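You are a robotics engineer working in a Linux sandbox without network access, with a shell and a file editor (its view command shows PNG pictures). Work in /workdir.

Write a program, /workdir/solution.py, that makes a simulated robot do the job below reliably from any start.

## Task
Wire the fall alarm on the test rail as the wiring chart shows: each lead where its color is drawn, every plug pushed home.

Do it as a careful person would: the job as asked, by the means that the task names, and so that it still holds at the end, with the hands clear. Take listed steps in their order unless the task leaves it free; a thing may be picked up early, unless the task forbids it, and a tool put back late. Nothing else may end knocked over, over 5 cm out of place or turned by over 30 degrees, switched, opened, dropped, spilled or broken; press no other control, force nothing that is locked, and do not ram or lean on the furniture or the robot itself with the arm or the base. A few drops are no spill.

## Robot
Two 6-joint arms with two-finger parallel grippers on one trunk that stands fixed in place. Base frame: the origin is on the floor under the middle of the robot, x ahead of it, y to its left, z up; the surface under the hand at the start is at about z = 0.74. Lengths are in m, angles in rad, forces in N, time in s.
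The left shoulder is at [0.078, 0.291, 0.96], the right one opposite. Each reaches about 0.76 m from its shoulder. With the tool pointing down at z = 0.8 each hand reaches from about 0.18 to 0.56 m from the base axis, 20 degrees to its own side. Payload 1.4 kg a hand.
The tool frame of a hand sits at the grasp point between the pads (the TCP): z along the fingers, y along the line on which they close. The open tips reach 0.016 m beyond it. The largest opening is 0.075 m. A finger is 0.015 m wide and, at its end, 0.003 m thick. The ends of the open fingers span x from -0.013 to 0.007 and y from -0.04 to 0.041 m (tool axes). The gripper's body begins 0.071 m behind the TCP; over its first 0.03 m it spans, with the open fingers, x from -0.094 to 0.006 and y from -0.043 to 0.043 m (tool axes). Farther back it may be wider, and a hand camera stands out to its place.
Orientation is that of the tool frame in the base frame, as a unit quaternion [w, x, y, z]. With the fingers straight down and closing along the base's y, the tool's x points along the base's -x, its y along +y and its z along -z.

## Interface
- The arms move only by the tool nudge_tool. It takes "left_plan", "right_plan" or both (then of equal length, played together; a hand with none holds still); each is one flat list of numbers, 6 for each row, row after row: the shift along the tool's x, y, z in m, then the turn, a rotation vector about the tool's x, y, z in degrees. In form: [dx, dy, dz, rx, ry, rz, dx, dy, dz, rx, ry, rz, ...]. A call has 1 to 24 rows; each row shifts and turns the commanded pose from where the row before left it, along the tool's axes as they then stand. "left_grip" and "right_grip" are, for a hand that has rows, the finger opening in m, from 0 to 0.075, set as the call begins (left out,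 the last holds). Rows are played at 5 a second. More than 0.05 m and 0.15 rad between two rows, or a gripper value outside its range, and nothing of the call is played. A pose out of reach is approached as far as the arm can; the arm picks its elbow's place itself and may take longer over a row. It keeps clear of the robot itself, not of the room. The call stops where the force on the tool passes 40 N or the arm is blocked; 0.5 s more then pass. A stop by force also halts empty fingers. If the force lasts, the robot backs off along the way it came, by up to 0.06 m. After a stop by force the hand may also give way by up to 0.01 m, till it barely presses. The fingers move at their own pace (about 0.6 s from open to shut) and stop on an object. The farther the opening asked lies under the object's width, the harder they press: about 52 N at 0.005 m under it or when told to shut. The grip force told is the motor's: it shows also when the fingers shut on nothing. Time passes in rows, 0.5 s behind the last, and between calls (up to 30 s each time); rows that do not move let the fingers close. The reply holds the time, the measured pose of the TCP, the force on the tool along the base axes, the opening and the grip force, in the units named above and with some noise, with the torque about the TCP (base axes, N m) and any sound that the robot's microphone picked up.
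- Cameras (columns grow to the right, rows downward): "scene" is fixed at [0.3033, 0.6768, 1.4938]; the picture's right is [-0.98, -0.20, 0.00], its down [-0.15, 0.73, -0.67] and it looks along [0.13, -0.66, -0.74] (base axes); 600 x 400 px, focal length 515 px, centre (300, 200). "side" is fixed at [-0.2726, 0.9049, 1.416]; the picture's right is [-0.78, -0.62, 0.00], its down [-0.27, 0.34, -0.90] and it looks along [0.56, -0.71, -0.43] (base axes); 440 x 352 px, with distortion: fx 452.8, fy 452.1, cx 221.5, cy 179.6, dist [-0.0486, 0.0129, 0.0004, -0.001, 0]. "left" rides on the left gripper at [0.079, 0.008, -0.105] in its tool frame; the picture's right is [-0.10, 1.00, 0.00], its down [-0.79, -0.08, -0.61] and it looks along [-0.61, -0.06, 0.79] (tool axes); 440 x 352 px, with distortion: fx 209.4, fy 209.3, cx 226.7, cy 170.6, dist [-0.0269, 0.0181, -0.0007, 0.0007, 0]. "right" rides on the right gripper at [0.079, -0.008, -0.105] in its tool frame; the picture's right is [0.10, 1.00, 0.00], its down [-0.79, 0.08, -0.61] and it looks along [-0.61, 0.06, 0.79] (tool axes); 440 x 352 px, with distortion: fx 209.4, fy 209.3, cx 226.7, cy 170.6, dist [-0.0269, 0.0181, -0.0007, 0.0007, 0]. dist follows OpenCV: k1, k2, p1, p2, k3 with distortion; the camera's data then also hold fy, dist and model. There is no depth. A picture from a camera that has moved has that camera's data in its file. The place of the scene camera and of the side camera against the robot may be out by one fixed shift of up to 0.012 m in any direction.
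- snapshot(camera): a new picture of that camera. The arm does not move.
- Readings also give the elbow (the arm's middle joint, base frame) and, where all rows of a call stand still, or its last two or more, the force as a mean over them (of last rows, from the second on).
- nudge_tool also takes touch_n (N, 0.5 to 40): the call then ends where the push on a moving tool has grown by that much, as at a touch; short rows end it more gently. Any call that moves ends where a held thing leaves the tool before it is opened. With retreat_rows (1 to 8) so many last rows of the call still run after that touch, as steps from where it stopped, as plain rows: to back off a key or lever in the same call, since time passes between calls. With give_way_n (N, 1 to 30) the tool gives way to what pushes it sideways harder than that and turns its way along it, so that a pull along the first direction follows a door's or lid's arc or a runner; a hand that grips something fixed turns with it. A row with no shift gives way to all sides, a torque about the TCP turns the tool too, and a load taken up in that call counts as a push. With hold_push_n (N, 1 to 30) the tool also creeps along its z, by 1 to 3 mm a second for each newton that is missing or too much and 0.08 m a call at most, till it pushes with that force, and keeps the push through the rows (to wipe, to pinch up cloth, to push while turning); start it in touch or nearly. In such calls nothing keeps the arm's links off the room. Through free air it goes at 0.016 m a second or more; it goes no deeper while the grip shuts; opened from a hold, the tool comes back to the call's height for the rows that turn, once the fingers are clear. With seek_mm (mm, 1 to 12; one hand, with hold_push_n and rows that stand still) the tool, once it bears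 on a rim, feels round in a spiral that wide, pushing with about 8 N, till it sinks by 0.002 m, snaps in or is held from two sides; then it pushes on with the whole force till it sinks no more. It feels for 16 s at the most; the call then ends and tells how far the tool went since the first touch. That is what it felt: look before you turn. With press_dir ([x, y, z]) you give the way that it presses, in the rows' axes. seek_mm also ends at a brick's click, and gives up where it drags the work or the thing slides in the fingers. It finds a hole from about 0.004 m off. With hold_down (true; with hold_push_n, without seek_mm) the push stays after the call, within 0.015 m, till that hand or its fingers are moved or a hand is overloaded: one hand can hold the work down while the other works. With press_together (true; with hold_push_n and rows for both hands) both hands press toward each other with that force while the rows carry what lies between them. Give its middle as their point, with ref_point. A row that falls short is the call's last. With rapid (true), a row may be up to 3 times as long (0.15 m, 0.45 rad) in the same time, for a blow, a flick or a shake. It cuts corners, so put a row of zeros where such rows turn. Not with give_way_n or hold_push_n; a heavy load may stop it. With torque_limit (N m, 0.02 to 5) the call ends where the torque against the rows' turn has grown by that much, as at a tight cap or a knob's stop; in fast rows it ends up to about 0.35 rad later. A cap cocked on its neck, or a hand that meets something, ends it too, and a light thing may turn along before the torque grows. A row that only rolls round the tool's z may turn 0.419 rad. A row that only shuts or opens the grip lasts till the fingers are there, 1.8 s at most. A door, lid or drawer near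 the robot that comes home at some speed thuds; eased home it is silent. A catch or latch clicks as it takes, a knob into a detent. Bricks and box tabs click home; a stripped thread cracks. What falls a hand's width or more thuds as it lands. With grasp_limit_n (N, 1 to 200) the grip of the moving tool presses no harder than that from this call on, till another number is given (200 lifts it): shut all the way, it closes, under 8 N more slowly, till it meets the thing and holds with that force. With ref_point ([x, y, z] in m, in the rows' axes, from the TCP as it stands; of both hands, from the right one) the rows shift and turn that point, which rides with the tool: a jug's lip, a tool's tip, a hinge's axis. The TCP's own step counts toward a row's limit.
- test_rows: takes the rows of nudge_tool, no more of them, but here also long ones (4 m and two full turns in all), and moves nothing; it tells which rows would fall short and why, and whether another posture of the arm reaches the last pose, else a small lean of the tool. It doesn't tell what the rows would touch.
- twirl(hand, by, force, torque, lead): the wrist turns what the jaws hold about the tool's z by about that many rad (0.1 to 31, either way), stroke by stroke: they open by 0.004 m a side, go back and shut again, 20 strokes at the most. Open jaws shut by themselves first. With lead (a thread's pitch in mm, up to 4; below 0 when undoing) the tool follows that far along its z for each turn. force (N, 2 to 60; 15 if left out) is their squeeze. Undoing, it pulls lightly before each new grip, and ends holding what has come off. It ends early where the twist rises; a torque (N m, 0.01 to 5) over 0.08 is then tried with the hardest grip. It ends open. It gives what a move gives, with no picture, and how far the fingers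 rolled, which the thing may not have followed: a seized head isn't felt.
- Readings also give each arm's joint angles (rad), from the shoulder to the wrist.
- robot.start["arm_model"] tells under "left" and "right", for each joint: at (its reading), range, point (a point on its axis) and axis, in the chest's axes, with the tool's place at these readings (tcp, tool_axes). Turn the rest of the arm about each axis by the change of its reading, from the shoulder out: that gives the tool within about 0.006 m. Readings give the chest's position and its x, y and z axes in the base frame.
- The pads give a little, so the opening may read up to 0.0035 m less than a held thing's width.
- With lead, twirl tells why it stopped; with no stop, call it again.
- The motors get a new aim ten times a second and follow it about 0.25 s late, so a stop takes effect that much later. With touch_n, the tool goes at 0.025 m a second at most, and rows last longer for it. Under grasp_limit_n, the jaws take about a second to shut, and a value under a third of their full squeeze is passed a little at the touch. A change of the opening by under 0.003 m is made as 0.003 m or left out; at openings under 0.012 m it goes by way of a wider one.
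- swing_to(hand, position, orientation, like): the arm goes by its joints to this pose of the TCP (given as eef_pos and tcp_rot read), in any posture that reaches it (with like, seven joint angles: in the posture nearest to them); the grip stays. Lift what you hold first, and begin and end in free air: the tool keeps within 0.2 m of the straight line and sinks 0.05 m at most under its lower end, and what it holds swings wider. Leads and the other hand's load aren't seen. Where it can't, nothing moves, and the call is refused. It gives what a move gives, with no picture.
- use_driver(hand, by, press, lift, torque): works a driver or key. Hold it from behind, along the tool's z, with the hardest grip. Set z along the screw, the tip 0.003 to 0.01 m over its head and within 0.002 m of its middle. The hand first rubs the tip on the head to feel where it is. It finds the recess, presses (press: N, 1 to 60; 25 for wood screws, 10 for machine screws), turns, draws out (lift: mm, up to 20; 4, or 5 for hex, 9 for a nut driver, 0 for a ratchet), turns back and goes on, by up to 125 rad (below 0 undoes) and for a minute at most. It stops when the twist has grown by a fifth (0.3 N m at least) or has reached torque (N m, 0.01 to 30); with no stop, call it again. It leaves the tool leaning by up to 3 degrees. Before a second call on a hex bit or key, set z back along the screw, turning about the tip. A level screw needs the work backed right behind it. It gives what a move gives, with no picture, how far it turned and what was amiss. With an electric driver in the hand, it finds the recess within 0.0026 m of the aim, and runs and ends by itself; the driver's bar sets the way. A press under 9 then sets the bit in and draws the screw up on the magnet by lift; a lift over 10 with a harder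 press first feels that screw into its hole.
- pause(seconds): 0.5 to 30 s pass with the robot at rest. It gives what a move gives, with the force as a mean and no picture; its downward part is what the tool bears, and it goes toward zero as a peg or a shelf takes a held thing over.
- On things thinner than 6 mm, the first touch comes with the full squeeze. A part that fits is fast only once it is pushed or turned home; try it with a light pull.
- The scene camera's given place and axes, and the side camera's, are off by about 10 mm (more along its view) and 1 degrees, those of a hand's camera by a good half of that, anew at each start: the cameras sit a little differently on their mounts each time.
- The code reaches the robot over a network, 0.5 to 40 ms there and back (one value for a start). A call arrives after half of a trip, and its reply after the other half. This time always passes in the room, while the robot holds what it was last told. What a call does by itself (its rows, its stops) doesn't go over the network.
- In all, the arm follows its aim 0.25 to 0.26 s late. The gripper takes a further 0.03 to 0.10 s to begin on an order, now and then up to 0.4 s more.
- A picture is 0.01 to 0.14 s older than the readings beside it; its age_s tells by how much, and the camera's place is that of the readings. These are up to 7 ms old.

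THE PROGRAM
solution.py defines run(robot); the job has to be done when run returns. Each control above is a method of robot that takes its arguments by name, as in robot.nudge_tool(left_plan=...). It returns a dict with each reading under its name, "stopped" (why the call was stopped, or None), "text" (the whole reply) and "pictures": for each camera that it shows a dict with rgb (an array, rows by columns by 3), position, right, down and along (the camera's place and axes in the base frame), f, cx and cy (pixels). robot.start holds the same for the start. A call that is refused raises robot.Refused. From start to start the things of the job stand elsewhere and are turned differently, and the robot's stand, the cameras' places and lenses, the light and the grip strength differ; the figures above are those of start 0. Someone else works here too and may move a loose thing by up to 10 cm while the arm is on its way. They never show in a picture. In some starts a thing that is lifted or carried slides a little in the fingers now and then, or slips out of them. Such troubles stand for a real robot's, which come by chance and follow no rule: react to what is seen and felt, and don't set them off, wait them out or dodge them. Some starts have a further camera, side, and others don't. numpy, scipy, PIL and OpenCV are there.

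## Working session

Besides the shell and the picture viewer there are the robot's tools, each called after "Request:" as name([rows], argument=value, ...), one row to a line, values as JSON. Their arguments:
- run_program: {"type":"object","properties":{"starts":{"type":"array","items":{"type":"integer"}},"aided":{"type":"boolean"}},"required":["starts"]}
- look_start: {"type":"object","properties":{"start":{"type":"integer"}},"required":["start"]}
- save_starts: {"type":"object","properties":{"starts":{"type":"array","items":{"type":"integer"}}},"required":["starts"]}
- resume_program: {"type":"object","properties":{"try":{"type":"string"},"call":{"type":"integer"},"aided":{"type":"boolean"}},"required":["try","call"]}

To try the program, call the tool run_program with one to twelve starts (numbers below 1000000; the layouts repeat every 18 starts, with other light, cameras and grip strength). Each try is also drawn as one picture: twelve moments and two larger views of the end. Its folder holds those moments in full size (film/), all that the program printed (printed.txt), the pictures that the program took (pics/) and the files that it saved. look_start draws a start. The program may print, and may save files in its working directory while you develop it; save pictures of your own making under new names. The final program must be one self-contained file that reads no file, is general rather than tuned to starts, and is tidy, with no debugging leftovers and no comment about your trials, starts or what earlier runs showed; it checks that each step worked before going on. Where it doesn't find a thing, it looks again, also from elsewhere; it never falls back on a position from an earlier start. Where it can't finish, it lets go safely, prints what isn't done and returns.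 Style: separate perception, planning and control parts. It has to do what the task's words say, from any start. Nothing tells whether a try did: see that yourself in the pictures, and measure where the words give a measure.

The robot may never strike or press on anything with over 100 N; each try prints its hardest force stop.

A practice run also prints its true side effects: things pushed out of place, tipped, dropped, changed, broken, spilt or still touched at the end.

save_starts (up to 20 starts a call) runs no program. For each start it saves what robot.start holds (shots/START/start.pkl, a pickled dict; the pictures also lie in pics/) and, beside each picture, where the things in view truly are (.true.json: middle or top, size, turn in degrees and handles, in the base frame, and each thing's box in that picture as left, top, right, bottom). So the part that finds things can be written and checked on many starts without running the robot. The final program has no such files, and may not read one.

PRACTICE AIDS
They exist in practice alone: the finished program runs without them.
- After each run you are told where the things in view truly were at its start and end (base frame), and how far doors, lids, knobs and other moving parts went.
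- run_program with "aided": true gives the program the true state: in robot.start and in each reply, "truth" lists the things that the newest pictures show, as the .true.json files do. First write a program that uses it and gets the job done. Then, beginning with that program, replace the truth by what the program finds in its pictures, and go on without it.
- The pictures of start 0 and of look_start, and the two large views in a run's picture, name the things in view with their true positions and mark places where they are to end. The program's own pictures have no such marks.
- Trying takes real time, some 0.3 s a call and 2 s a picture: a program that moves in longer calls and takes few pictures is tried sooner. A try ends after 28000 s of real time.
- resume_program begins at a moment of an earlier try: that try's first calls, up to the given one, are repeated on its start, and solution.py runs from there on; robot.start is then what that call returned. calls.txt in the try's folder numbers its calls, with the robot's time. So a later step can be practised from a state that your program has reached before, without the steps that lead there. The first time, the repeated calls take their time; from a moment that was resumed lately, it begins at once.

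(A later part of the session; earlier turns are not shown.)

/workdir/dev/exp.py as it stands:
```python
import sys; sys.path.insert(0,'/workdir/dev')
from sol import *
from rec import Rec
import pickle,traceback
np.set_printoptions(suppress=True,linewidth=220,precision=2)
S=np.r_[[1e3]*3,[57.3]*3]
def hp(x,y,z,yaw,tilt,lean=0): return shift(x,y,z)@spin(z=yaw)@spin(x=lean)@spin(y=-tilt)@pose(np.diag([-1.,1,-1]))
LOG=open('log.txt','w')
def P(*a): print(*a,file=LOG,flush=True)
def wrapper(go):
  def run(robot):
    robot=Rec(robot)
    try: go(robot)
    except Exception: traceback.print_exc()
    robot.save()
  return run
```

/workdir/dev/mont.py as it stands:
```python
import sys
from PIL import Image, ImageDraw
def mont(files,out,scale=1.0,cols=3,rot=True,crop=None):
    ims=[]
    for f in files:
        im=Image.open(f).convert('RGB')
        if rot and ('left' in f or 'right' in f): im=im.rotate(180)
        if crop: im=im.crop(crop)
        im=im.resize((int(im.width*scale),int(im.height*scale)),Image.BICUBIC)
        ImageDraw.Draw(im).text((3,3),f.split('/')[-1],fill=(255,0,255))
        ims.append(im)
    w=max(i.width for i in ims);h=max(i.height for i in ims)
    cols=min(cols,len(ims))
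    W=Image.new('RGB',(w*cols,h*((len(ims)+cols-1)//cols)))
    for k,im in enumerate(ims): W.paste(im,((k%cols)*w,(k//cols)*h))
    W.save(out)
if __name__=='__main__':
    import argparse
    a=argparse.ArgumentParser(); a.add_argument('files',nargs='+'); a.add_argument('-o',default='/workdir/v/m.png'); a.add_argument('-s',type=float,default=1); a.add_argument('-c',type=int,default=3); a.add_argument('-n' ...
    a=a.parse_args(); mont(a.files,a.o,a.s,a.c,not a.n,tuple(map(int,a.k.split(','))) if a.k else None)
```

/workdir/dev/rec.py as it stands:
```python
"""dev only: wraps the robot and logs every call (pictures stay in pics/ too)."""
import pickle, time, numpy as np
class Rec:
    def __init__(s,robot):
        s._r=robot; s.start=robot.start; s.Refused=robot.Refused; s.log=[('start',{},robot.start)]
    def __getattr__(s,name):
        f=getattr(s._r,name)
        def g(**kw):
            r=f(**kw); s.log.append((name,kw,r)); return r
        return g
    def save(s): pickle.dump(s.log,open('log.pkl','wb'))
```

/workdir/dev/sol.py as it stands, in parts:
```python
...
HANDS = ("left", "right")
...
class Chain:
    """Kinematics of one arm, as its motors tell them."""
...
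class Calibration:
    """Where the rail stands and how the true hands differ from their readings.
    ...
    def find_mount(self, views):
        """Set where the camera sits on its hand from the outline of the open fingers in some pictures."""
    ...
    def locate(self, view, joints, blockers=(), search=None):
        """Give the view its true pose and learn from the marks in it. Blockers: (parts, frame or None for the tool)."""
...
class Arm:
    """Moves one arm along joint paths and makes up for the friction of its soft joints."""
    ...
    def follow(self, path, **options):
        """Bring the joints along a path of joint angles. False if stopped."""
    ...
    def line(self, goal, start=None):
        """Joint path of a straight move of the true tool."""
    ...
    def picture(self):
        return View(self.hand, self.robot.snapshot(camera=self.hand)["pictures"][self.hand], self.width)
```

View /workdir/v/m.png

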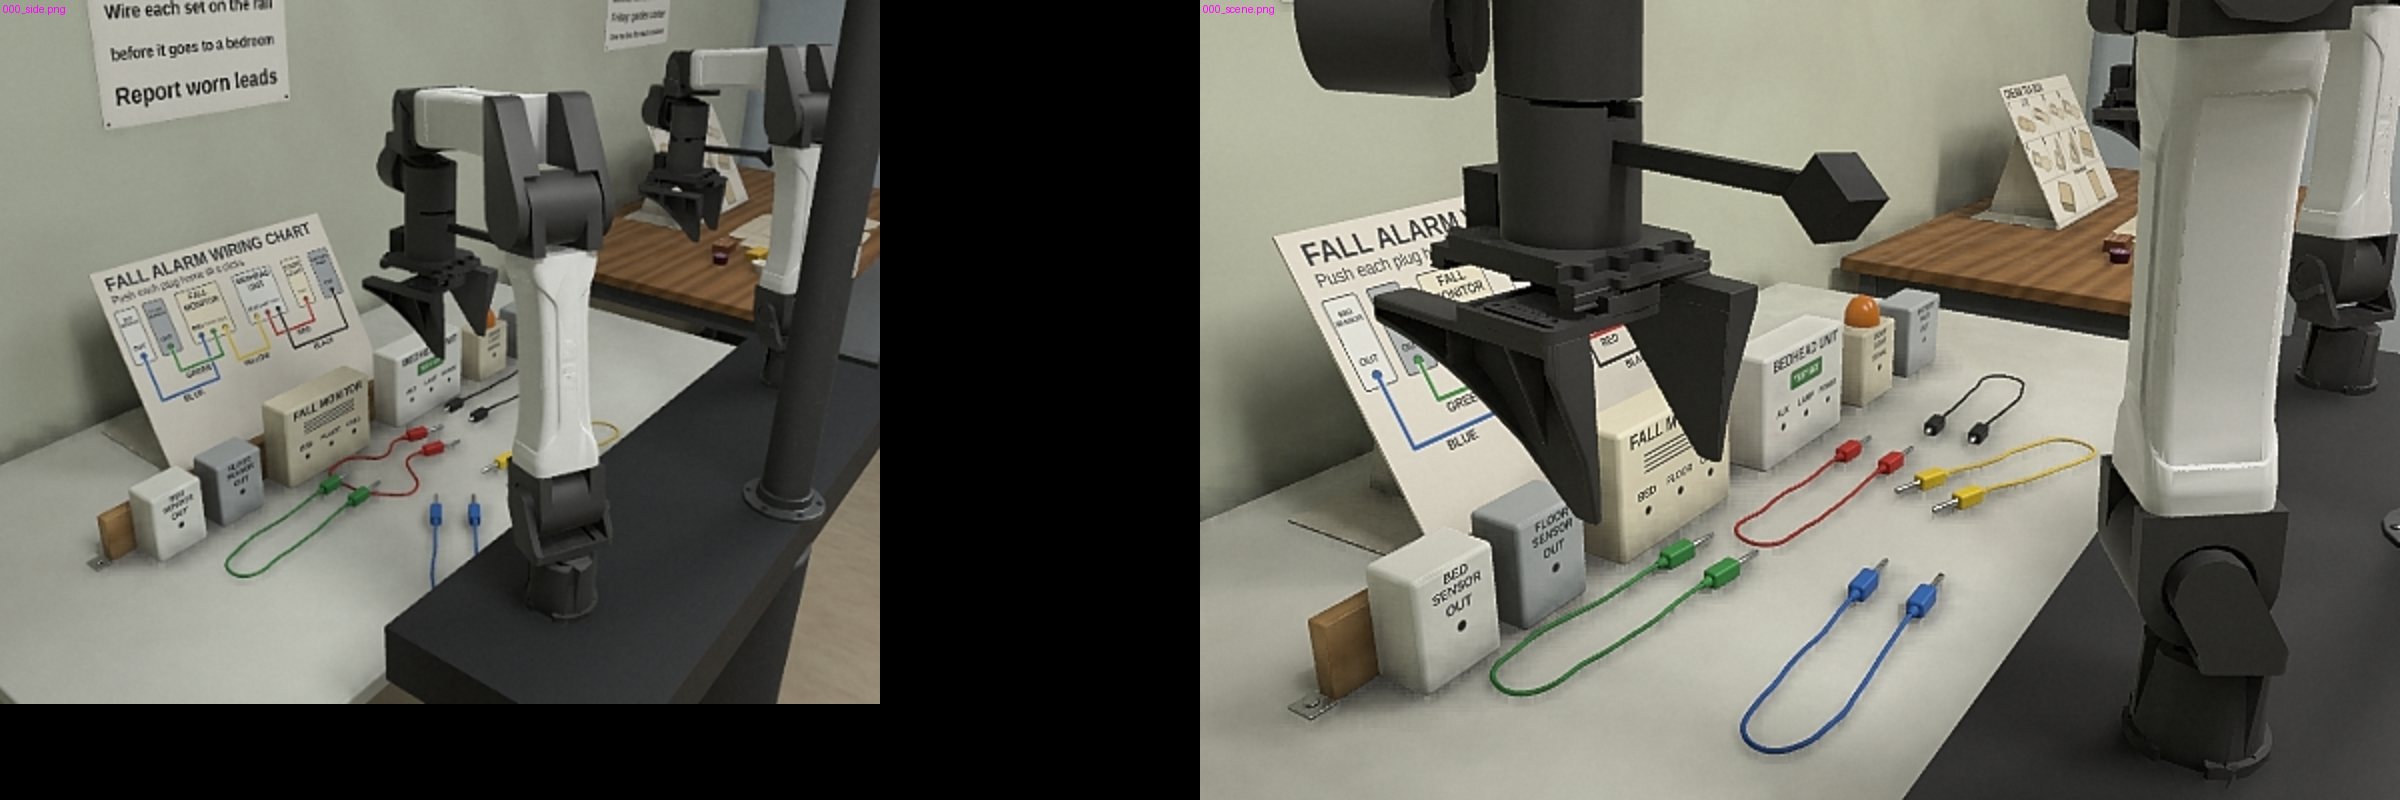

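```bash
cd /workdir; cat > solution.py <<'E'
import sys; sys.path.insert(0,'/workdir/dev')
from exp import *
@wrapper
def run(robot):
    st=robot.start; cal=Calibration(st,{h:Chain(st,h) for h in HANDS}); arms={h:Arm(robot,h,cal) for h in HANDS}
    SG={'left':1,'right':-1}
    def move(a,x,y,z,yaw=0,tilt=0,lean=0,**k):
        s=SG[a.hand]; a.follow(a.line(hp(x,s*y,z,s*yaw,tilt,s*lean)),**k)
        if a.reply['stopped']: print(a.reply['stopped'])
    move(arms['right'],0.27,0.42,1.0)
    for h in HANDS:
        a=arms[h]; V=[]
        for p in [(0.34,0.15,0.93,0,25),(0.34,0.04,0.93,0,25),(0.29,0.10,0.92,0,0),(0.29,0.33,0.92,0,0),(0.34,0.32,0.93,0,25)]:
            move(a,*p); V.append((a.picture(),a.joints))
        cal.find_mount([v for v,q in V])
        for n,k in enumerate((0,1,4,2,3)):
            v,q=V[k]
            s=dict(reach=(0.14,0.04),distances=np.arange(-0.06,0.061,0.01),rolls=(-4,-2,0,2,4),yaws=(-8,-4,0,4,8)) if n==0 else dict(reach=(0.02,0.02),distances=(-0.01,0,0.01),rolls=(-1.5,0,1.5),yaws=(0,)) if n<3 else None
            P(h,k,cal.locate(v,q,search=s),len(v.marks))
        X=cal.state[0]
        for p in [(X-0.10,0.32,0.84,0,38),(X-0.14,0.24,0.85,-50,25),(X-0.15,0.18,0.86,0,15,20),(X-0.14,0.12,0.85,40,25),(X-0.10,0.05,0.84,0,38),(X-0.12,0.10,0.92,0,38),(X-0.07,0.12,1.02,0,38)]:
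            move(a,*p,opening=0.03); v=a.picture(); P(h,cal.locate(v,a.joints),len(v.marks))
        move(a,0.27,0.42,1.0)
    print(cal.state[:4])
E
```

```text
(no output)
```

Request:
run_program(starts=[0,1,2,3,4,5,6,7,8], aided=true)

```text
start 0: the program ran to its end; ended at 71 s after 51 calls; force stops 0; side effects: none; picture: runs/008_start0/film.png
truly, at the start (base frame, m): blue lead middle [0.247, 0.218, 0.743]; blue plug middle [0.348, 0.132, 0.747], turned -141.0 degrees; blue plug middle [0.309, 0.1, 0.747], turned -141.0 degrees; green lead middle [0.463, 0.295, 0.743]; green plug middle [0.497, 0.166, 0.747], turned -176.0 degrees; green plug middle [0.447, 0.163, 0.747], turned -176.0 degrees; yellow lead middle [0.303, -0.139, 0.743]; yellow plug middle [0.302, -0.006, 0.747], turned -10.0 degrees; yellow plug middle [0.351, -0.015, 0.747], turned -10.0 degrees; red lead middle [0.474, 0.102, 0.743]; red plug middle [0.492, -0.015, 0.747], turned 159.0 degrees; red plug middle [0.446, 0.003, 0.747], turned 159.0 degrees; black lead middle [0.483, -0.235, 0.743]; black plug middle [0.461, -0.113, 0.747], turned -1.0 degrees; black plug middle [0.511, -0.115, 0.747], turned -1.0 degrees
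truly, at the end (base frame, m): blue lead middle [0.247, 0.218, 0.743]; blue plug middle [0.348, 0.132, 0.747], turned -141.0 degrees; blue plug middle [0.309, 0.1, 0.747], turned -141.0 degrees; green lead middle [0.463, 0.295, 0.743]; green plug middle [0.497, 0.166, 0.747], turned -176.0 degrees; green plug middle [0.447, 0.163, 0.747], turned -176.0 degrees; yellow lead middle [0.303, -0.139, 0.743]; yellow plug middle [0.302, -0.006, 0.747], turned -10.0 degrees; yellow plug middle [0.351, -0.015, 0.747], turned -10.0 degrees; red lead middle [0.474, 0.102, 0.743]; red plug middle [0.492, -0.015, 0.747], turned 159.0 degrees; red plug middle [0.446, 0.003, 0.747], turned 159.0 degrees; black lead middle [0.483, -0.235, 0.743]; black plug middle [0.461, -0.113, 0.747], turned -1.0 degrees; black plug middle [0.511, -0.115, 0.747], turned -1.0 degrees
[ 0.54  0.02  0.78 -0.  ]

start 1: the program ran to its end; ended at 70 s after 51 calls; force stops 0; side effects: none; picture: runs/008_start1/film.png
truly, at the start (base frame, m): blue lead middle [0.38, 0.123, 0.743]; blue plug middle [0.409, -0.007, 0.747], turned -178.0 degrees; blue plug middle [0.359, -0.008, 0.747], turned -178.0 degrees; green lead middle [0.487, 0.255, 0.743]; green plug middle [0.505, 0.123, 0.747], turned 177.0 degrees; green plug middle [0.456, 0.125, 0.747], turned 177.0 degrees; yellow lead middle [0.298, -0.211, 0.743]; yellow plug middle [0.356, -0.092, 0.747], turned -37.0 degrees; yellow plug middle [0.396, -0.122, 0.747], turned -37.0 degrees; red lead middle [0.493, -0.009, 0.743]; red plug middle [0.509, -0.141, 0.747], turned 176.0 degrees; red plug middle [0.459, -0.138, 0.747], turned 176.0 degrees; black lead middle [0.475, -0.34, 0.743]; black plug middle [0.444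, -0.22, 0.747], turned 3.0 degrees; black plug middle [0.494, -0.218, 0.747], turned 3.0 degrees
truly, at the end (base frame, m): blue lead middle [0.38, 0.123, 0.743]; blue plug middle [0.409, -0.007, 0.747], turned -178.0 degrees; blue plug middle [0.359, -0.008, 0.747], turned -178.0 degrees; green lead middle [0.487, 0.255, 0.743]; green plug middle [0.505, 0.123, 0.747], turned 177.0 degrees; green plug middle [0.456, 0.125, 0.747], turned 177.0 degrees; yellow lead middle [0.298, -0.211, 0.743]; yellow plug middle [0.356, -0.092, 0.747], turned -37.0 degrees; yellow plug middle [0.396, -0.122, 0.747], turned -37.0 degrees; red lead middle [0.493, -0.009, 0.743]; red plug middle [0.509, -0.141, 0.747], turned 176.0 degrees; red plug middle [0.459, -0.138, 0.747], turned 176.0 degrees; black lead middle [0.475, -0.34, 0.743]; black plug middle [0.444, -0.22, 0.747], turned 3.0 degrees; black plug middle [0.494, -0.218, 0.747], turned 3.0 degrees
[ 0.54 -0.01  0.78  0.04]

start 2: the program ran to its end; ended at 71 s after 51 calls; force stops 0; side effects: none; picture: runs/008_start2/film.png
truly, at the start (base frame, m): blue lead middle [0.312, 0.247, 0.743]; blue plug middle [0.309, 0.114, 0.747], turned 168.0 degrees; blue plug middle [0.26, 0.124, 0.747], turned 168.0 degrees; green lead middle [0.462, 0.363, 0.743]; green plug middle [0.465, 0.226, 0.747], turned 156.0 degrees; green plug middle [0.42, 0.246, 0.747], turned 156.0 degrees; yellow lead middle [0.296, -0.192, 0.743]; yellow plug middle [0.256, -0.065, 0.747], turned 7.0 degrees; yellow plug middle [0.305, -0.059, 0.747], turned 7.0 degrees; red lead middle [0.439, 0.079, 0.743]; red plug middle [0.438, -0.054, 0.747], turned 169.0 degrees; red plug middle [0.389, -0.045, 0.747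], turned 169.0 degrees; black lead middle [0.378, -0.325, 0.743]; black plug middle [0.342, -0.207, 0.747], turned 5.0 degrees; black plug middle [0.392, -0.203, 0.747], turned 5.0 degrees
truly, at the end (base frame, m): blue lead middle [0.312, 0.247, 0.743]; blue plug middle [0.309, 0.114, 0.747], turned 168.0 degrees; blue plug middle [0.26, 0.124, 0.747], turned 168.0 degrees; green lead middle [0.462, 0.363, 0.743]; green plug middle [0.465, 0.226, 0.747], turned 156.0 degrees; green plug middle [0.42, 0.246, 0.747], turned 156.0 degrees; yellow lead middle [0.296, -0.192, 0.743]; yellow plug middle [0.256, -0.065, 0.747], turned 7.0 degrees; yellow plug middle [0.305, -0.059, 0.747], turned 7.0 degrees; red lead middle [0.439, 0.079, 0.743]; red plug middle [0.438, -0.054, 0.747], turned 169.0 degrees; red plug middle [0.389, -0.045, 0.747], turned 169.0 degrees; black lead middle [0.378, -0.325, 0.743]; black plug middle [0.342, -0.207, 0.747], turned 5.0 degrees; black plug middle [0.392, -0.203, 0.747], turned 5.0 degrees
[ 0.49  0.02  0.78 -0.01]

start 3: the program ran to its end; ended at 71 s after 51 calls; force stops 0; side effects: none; picture: runs/008_start3/film.png
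truly, at the start (base frame, m): blue lead middle [0.317, 0.212, 0.743]; blue plug middle [0.348, 0.082, 0.747], turned -177.0 degrees; blue plug middle [0.298, 0.08, 0.747], turned -177.0 degrees; green lead middle [0.493, 0.255, 0.743]; green plug middle [0.503, 0.122, 0.747], turned 173.0 degrees; green plug middle [0.453, 0.128, 0.747], turned 173.0 degrees; yellow lead middle [0.319, -0.222, 0.743]; yellow plug middle [0.342, -0.091, 0.747], turned -21.0 degrees; yellow plug middle [0.389, -0.109, 0.747], turned -21.0 degrees; red lead middle [0.466, -0.015, 0.743]; red plug middle [0.484, -0.147, 0.747], turned 177.0 degrees; red plug middle [0.434, -0.144, 0.747], turned 177.0 degrees; black lead middle [0.422, -0.372, 0.743]; black plug middle [0.388, -0.253, 0.747], turned 4.0 degrees; black plug middle [0.438, -0.249, 0.747], turned 4.0 degrees
truly, at the end (base frame, m): blue lead middle [0.317, 0.212, 0.743]; blue plug middle [0.348, 0.082, 0.747], turned -177.0 degrees; blue plug middle [0.298, 0.08, 0.747], turned -177.0 degrees; green lead middle [0.493, 0.255, 0.743]; green plug middle [0.503, 0.122, 0.747], turned 173.0 degrees; green plug middle [0.453, 0.128, 0.747], turned 173.0 degrees; yellow lead middle [0.319, -0.222, 0.743]; yellow plug middle [0.342, -0.091, 0.747], turned -21.0 degrees; yellow plug middle [0.389, -0.109, 0.747], turned -21.0 degrees; red lead middle [0.466, -0.015, 0.743]; red plug middle [0.484, -0.147, 0.747], turned 177.0 degrees; red plug middle [0.434, -0.144, 0.747], turned 177.0 degrees; black lead middle [0.422, -0.372, 0.743]; black plug middle [0.388, -0.253, 0.747], turned 4.0 degrees; black plug middle [0.438, -0.249, 0.747], turned 4.0 degrees
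[ 0.54 -0.03  0.78 -0.02]

start 4: the program ran to its end; ended at 70 s after 51 calls; force stops 0; side effects: none; picture: runs/008_start4/film.png
truly, at the start (base frame, m): blue lead middle [0.426, 0.179, 0.744]; blue plug middle [0.468, 0.05, 0.747], turned 168.0 degrees; blue plug middle [0.419, 0.06, 0.747], turned 168.0 degrees; green lead middle [0.425, 0.336, 0.743]; green plug middle [0.494, 0.223, 0.747], turned -160.0 degrees; green plug middle [0.447, 0.205, 0.747], turned -160.0 degrees; yellow lead middle [0.404, -0.227, 0.743]; yellow plug middle [0.357, -0.101, 0.747], turned 9.0 degrees; yellow plug middle [0.406, -0.094, 0.747], turned 10.0 degrees; red lead middle [0.481, 0.05, 0.743]; red plug middle [0.509, -0.082, 0.747], turned 174.0 degrees; red plug middle [0.459, -0.077, 0.747], turned 174.0 degrees; black lead middle [0.401, -0.285, 0.745]; black plug middle [0.455, -0.171, 0.747], turned -40.0 degrees; black plug middle [0.497, -0.208, 0.747], turned -36.0 degrees
truly, at the end (base frame, m): blue lead middle [0.426, 0.179, 0.744]; blue plug middle [0.468, 0.05, 0.747], turned 168.0 degrees; blue plug middle [0.419, 0.06, 0.747], turned 168.0 degrees; green lead middle [0.425, 0.336, 0.743]; green plug middle [0.494, 0.223, 0.747], turned -160.0 degrees; green plug middle [0.447, 0.205, 0.747], turned -160.0 degrees; yellow lead middle [0.404, -0.227, 0.743]; yellow plug middle [0.357, -0.101, 0.747], turned 9.0 degrees; yellow plug middle [0.406, -0.094, 0.747], turned 10.0 degrees; red lead middle [0.481, 0.05, 0.743]; red plug middle [0.509, -0.082, 0.747], turned 174.0 degrees; red plug middle [0.459, -0.077, 0.747], turned 174.0 degrees; black lead middle [0.401, -0.285, 0.745]; black plug middle [0.455, -0.171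, 0.747], turned -40.0 degrees; black plug middle [0.497, -0.208, 0.747], turned -36.0 degrees
[ 0.52  0.02  0.78 -0.01]

start 5: the program ran to its end; ended at 71 s after 51 calls; force stops 0; side effects: none; picture: runs/008_start5/film.png
truly, at the start (base frame, m): blue lead middle [0.344, 0.25, 0.743]; blue plug middle [0.37, 0.118, 0.747], turned 176.0 degrees; blue plug middle [0.32, 0.121, 0.747], turned 176.0 degrees; green lead middle [0.427, 0.416, 0.743]; green plug middle [0.439, 0.284, 0.747], turned 174.0 degrees; green plug middle [0.39, 0.289, 0.747], turned 174.0 degrees; yellow lead middle [0.258, -0.114, 0.743]; yellow plug middle [0.267, 0.018, 0.747], turned -15.0 degrees; yellow plug middle [0.316, 0.005, 0.747], turned -15.0 degrees; red lead middle [0.424, 0.205, 0.743]; red plug middle [0.459, 0.081, 0.747], turned -177.0 degrees; red plug middle [0.409, 0.078, 0.747], turned -177.0 degrees; black lead middle [0.431, -0.298, 0.743]; black plug middle [0.389, -0.183, 0.747], turned 8.0 degrees; black plug middle [0.438, -0.175, 0.747], turned 8.0 degrees
truly, at the end (base frame, m): blue lead middle [0.344, 0.25, 0.743]; blue plug middle [0.37, 0.118, 0.747], turned 176.0 degrees; blue plug middle [0.32, 0.121, 0.747], turned 176.0 degrees; green lead middle [0.427, 0.416, 0.743]; green plug middle [0.439, 0.284, 0.747], turned 174.0 degrees; green plug middle [0.39, 0.289, 0.747], turned 174.0 degrees; yellow lead middle [0.258, -0.114, 0.743]; yellow plug middle [0.267, 0.018, 0.747], turned -15.0 degrees; yellow plug middle [0.316, 0.005, 0.747], turned -15.0 degrees; red lead middle [0.424, 0.205, 0.743]; red plug middle [0.459, 0.081, 0.747], turned -177.0 degrees; red plug middle [0.409, 0.078, 0.747], turned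 -177.0 degrees; black lead middle [0.431, -0.298, 0.743]; black plug middle [0.389, -0.183, 0.747], turned 8.0 degrees; black plug middle [0.438, -0.175, 0.747], turned 8.0 degrees
[0.48 0.08 0.78 0.02]

start 6: the program ran to its end; ended at 68 s after 51 calls; force stops 0; side effects: none; picture: runs/008_start6/film.png
truly, at the start (base frame, m): blue lead middle [0.349, 0.142, 0.743]; blue plug middle [0.338, 0.007, 0.747], turned 150.0 degrees; blue plug middle [0.295, 0.032, 0.747], turned 150.0 degrees; green lead middle [0.396, 0.259, 0.743]; green plug middle [0.45, 0.137, 0.747], turned -167.0 degrees; green plug middle [0.401, 0.126, 0.747], turned -167.0 degrees; yellow lead middle [0.261, -0.3, 0.743]; yellow plug middle [0.305, -0.174, 0.747], turned -30.0 degrees; yellow plug middle [0.348, -0.199, 0.747], turned -30.0 degrees; red lead middle [0.422, -0.064, 0.743]; red plug middle [0.445, -0.195, 0.747], turned 180.0 degrees; red plug middle [0.395, -0.195, 0.747], turned 180.0 degrees; black lead middle [0.457, -0.425, 0.743]; black plug middle [0.422, -0.314, 0.747], turned 19.0 degrees; black plug middle [0.47, -0.298, 0.747], turned 19.0 degrees
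truly, at the end (base frame, m): blue lead middle [0.349, 0.142, 0.743]; blue plug middle [0.338, 0.007, 0.747], turned 150.0 degrees; blue plug middle [0.295, 0.032, 0.747], turned 150.0 degrees; green lead middle [0.396, 0.259, 0.743]; green plug middle [0.45, 0.137, 0.747], turned -167.0 degrees; green plug middle [0.401, 0.126, 0.747], turned -167.0 degrees; yellow lead middle [0.261, -0.3, 0.743]; yellow plug middle [0.305, -0.174, 0.747], turned -30.0 degrees; yellow plug middle [0.348, -0.199, 0.747], turned -30.0 degrees; red lead middle [0.422, -0.064, 0.743]; red plug middle [0.445, -0.195, 0.747], turned 180.0 degrees; red plug middle [0.395, -0.195, 0.747], turned 180.0 degrees; black lead middle [0.457, -0.425, 0.743]; black plug middle [0.422, -0.314, 0.747], turned 19.0 degrees; black plug middle [0.47, -0.298, 0.747], turned 19.0 degrees
[ 0.47 -0.07  0.78 -0.  ]

start 7: the program ran to its end; ended at 71 s after 51 calls; force stops 0; side effects: none; picture: runs/008_start7/film.png
truly, at the start (base frame, m): blue lead middle [0.266, 0.171, 0.743]; blue plug middle [0.338, 0.058, 0.747], turned -158.0 degrees; blue plug middle [0.291, 0.04, 0.747], turned -158.0 degrees; green lead middle [0.425, 0.264, 0.743]; green plug middle [0.437, 0.131, 0.747], turned 174.0 degrees; green plug middle [0.387, 0.136, 0.747], turned 174.0 degrees; yellow lead middle [0.32, -0.24, 0.743]; yellow plug middle [0.289, -0.11, 0.747], turned 2.0 degrees; yellow plug middle [0.339, -0.108, 0.747], turned 2.0 degrees; red lead middle [0.399, -0.075, 0.743]; red plug middle [0.449, -0.199, 0.747], turned -169.0 degrees; red plug middle [0.4, -0.208, 0.747], turned -169.0 degrees; black lead middle [0.446, -0.433, 0.743]; black plug middle [0.399, -0.321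, 0.747], turned 14.0 degrees; black plug middle [0.447, -0.308, 0.747], turned 14.0 degrees
truly, at the end (base frame, m): blue lead middle [0.266, 0.171, 0.743]; blue plug middle [0.338, 0.058, 0.747], turned -158.0 degrees; blue plug middle [0.291, 0.04, 0.747], turned -158.0 degrees; green lead middle [0.425, 0.264, 0.743]; green plug middle [0.437, 0.131, 0.747], turned 174.0 degrees; green plug middle [0.387, 0.136, 0.747], turned 174.0 degrees; yellow lead middle [0.32, -0.24, 0.743]; yellow plug middle [0.289, -0.11, 0.747], turned 2.0 degrees; yellow plug middle [0.339, -0.108, 0.747], turned 2.0 degrees; red lead middle [0.399, -0.075, 0.743]; red plug middle [0.449, -0.199, 0.747], turned -169.0 degrees; red plug middle [0.4, -0.208, 0.747], turned -169.0 degrees; black lead middle [0.446, -0.433, 0.743]; black plug middle [0.399, -0.321, 0.747], turned 14.0 degrees; black plug middle [0.447, -0.308, 0.747], turned 14.0 degrees
[ 0.48 -0.08  0.78 -0.  ]

start 8: the program ran to its end; ended at 70 s after 51 calls; force stops 0; side effects: none; picture: runs/008_start8/film.png
truly, at the start (base frame, m): blue lead middle [0.428, 0.249, 0.744]; blue plug middle [0.388, 0.122, 0.747], turned 153.0 degrees; blue plug middle [0.344, 0.146, 0.747], turned 152.0 degrees; green lead middle [0.483, 0.301, 0.743]; green plug middle [0.499, 0.169, 0.747], turned 176.0 degrees; green plug middle [0.458, 0.171, 0.748], turned -180.0 degrees; yellow lead middle [0.382, -0.152, 0.743]; yellow plug middle [0.343, -0.025, 0.747], turned 6.0 degrees; yellow plug middle [0.393, -0.02, 0.747], turned 6.0 degrees; red lead middle [0.484, 0.036, 0.743]; red plug middle [0.508, -0.095, 0.747], turned 180.0 degrees; red plug middle [0.458, -0.095, 0.747], turned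 180.0 degrees; black lead middle [0.429, -0.315, 0.743]; black plug middle [0.457, -0.195, 0.747], turned -25.0 degrees; black plug middle [0.503, -0.216, 0.747], turned -25.0 degrees
truly, at the end (base frame, m): blue lead middle [0.428, 0.249, 0.744]; blue plug middle [0.388, 0.122, 0.747], turned 153.0 degrees; blue plug middle [0.344, 0.146, 0.747], turned 152.0 degrees; green lead middle [0.483, 0.301, 0.743]; green plug middle [0.499, 0.169, 0.747], turned 176.0 degrees; green plug middle [0.458, 0.171, 0.748], turned -180.0 degrees; yellow lead middle [0.382, -0.152, 0.743]; yellow plug middle [0.343, -0.025, 0.747], turned 6.0 degrees; yellow plug middle [0.393, -0.02, 0.747], turned 6.0 degrees; red lead middle [0.484, 0.036, 0.743]; red plug middle [0.508, -0.095, 0.747], turned 180.0 degrees; red plug middle [0.458, -0.095, 0.747], turned 180.0 degrees; black lead middle [0.429, -0.315, 0.743]; black plug middle [0.457, -0.195, 0.747], turned -25.0 degrees; black plug middle [0.503, -0.216, 0.747], turned -25.0 degrees
[ 0.54 -0.    0.78 -0.06]
```

```bash
cd /workdir
grep -c False runs/008_start*/log.txt | tr '\n' ' '; grep False runs/008_start*/log.txt | cut -d/ -f2- | tr '\n' ';'; F=""; for s in 0 1 2 3 4 5 6 7 8; do F="$F $(ls runs/008_start$s/pics/*left.png | tail -1)"; done; python3 dev/mont.py $F -s 1.3 -c 3 -o v/m.png
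```

```text
runs/008_start0/log.txt:2 runs/008_start1/log.txt:2 runs/008_start2/log.txt:1 runs/008_start3/log.txt:2 runs/008_start4/log.txt:1 runs/008_start5/log.txt:1 runs/008_start6/log.txt:1 runs/008_start7/log.txt:1 runs/008_start8/log.txt:3 008_start0/log.txt:left False 0;008_start0/log.txt:right 3 False 0;008_start1/log.txt:left 3 False 0;008_start1/log.txt:right 3 False 0;008_start2/log.txt:left False 0;008_start3/log.txt:left 2 False 0;008_start3/log.txt:left 3 False 0;008_start4/log.txt:right 3 False 0;008_start5/log.txt:left 2 False 0;008_start6/log.txt:right 3 False 0;008_start7/log.txt:right 2 False 0;008_start8/log.txt:right 2 False 0;008_start8/log.txt:right 3 False 0;008_start8/log.txt:right False 0;
```

View /workdir/v/m.png

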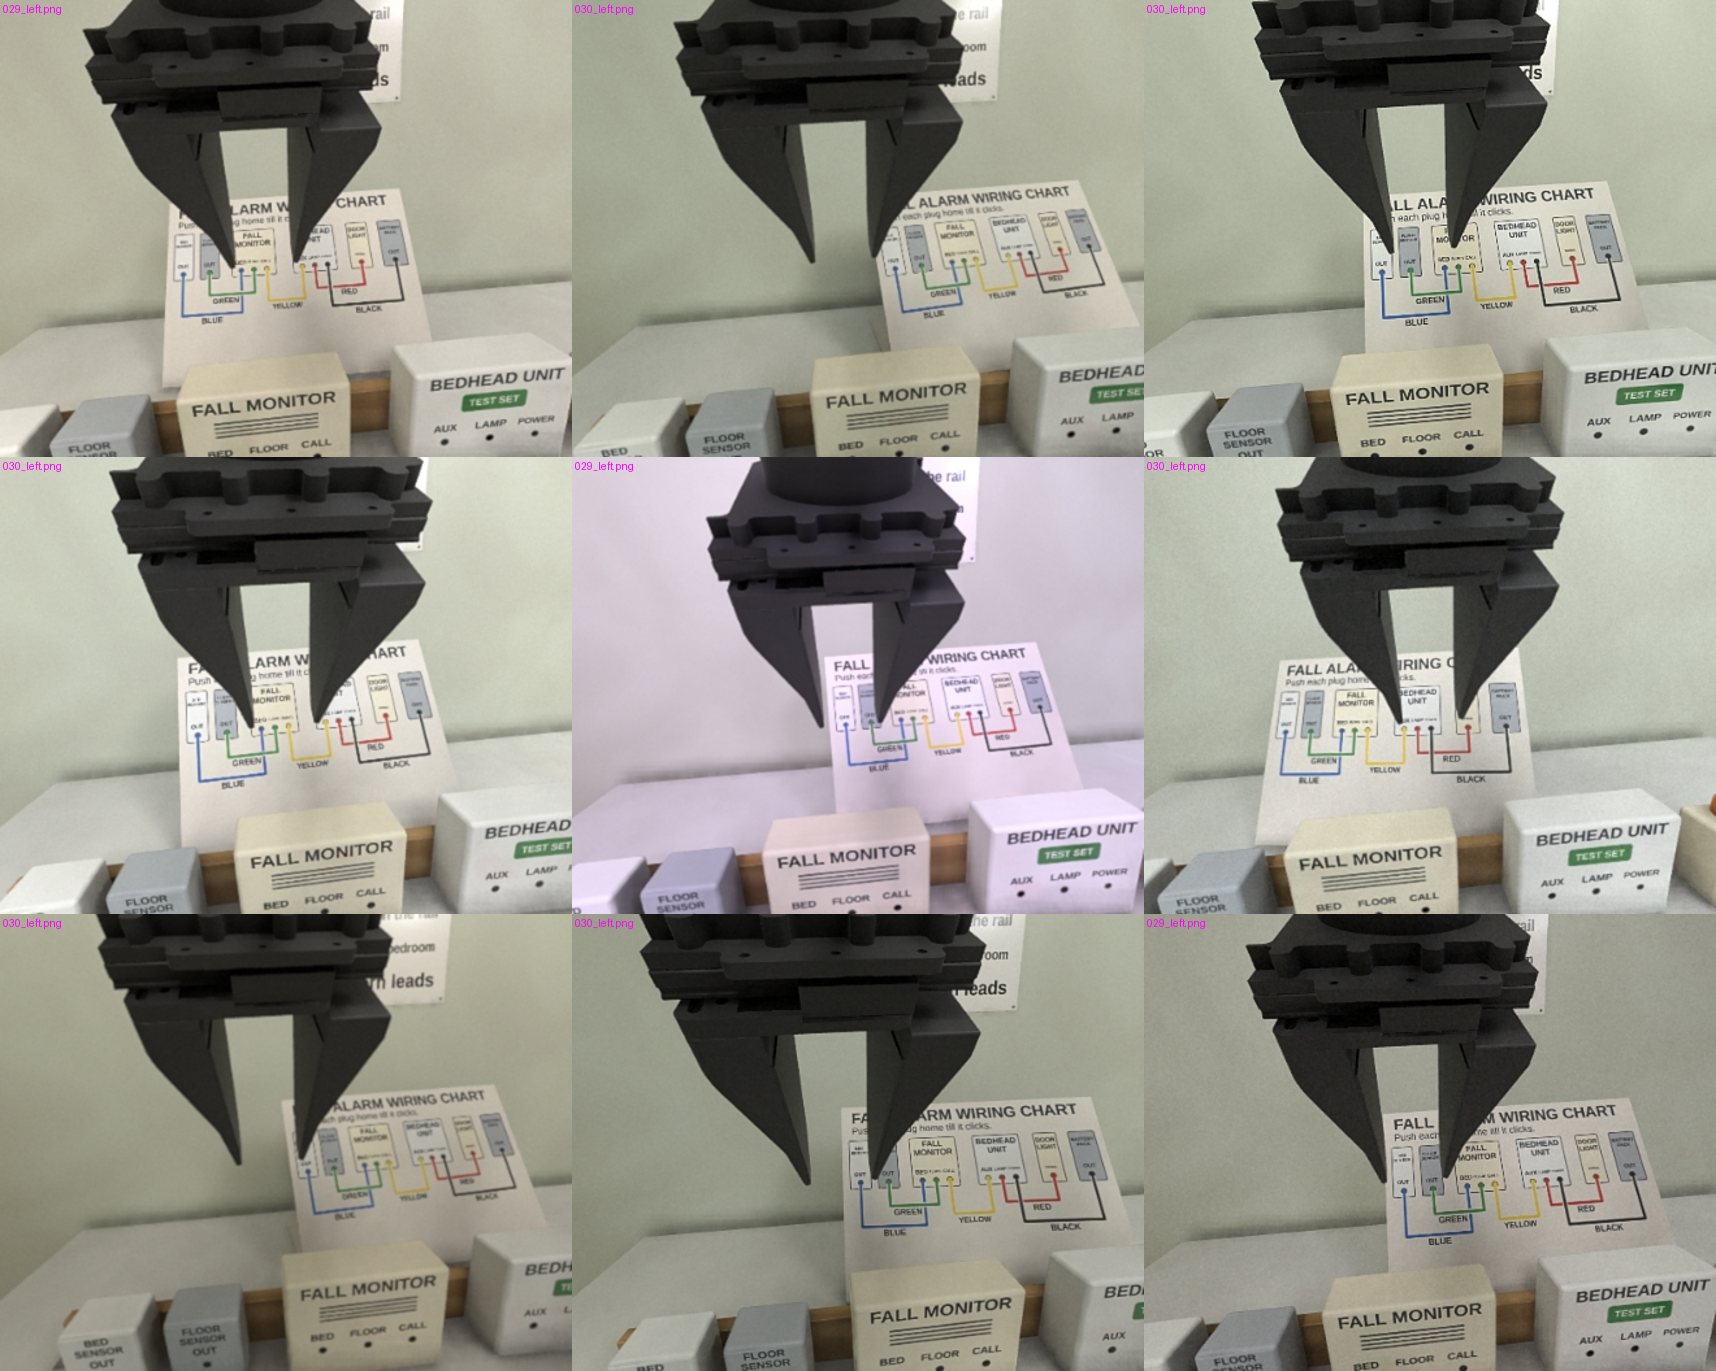

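```bash
cd /workdir; ls; ls dev src runs; cat dev/build.sh; wc -l src/*
```

```text
dev
pics
runs
shots
solution.py
src
start0
v
dev:
__pycache__
ba.py
ba2.py
ba3.py
base.py
build.sh
exp.py
fingerfit.py
kerr.py
kfit.py
kfit2.py
marks0.py
mont.py
mosaic0.py
rec.py
sol.py
state.pkl
t_calib.py
t_dims.py
t_plug.py
t_zoom.py

runs:
002_start0
003_start0
003_start14
003_start3
004_start0
005_start0
006_start0
007_start0
008_start0
008_start1
008_start2
008_start3
008_start4
008_start5
008_start6
008_start7
008_start8

src:
p1_geometry.py
p2_perception.py
p4_control.py
#!/bin/bash
cd /workdir; cat src/p*.py > dev/sol.py
  249 src/p1_geometry.py
  459 src/p2_perception.py
   97 src/p4_control.py
  805 total
```

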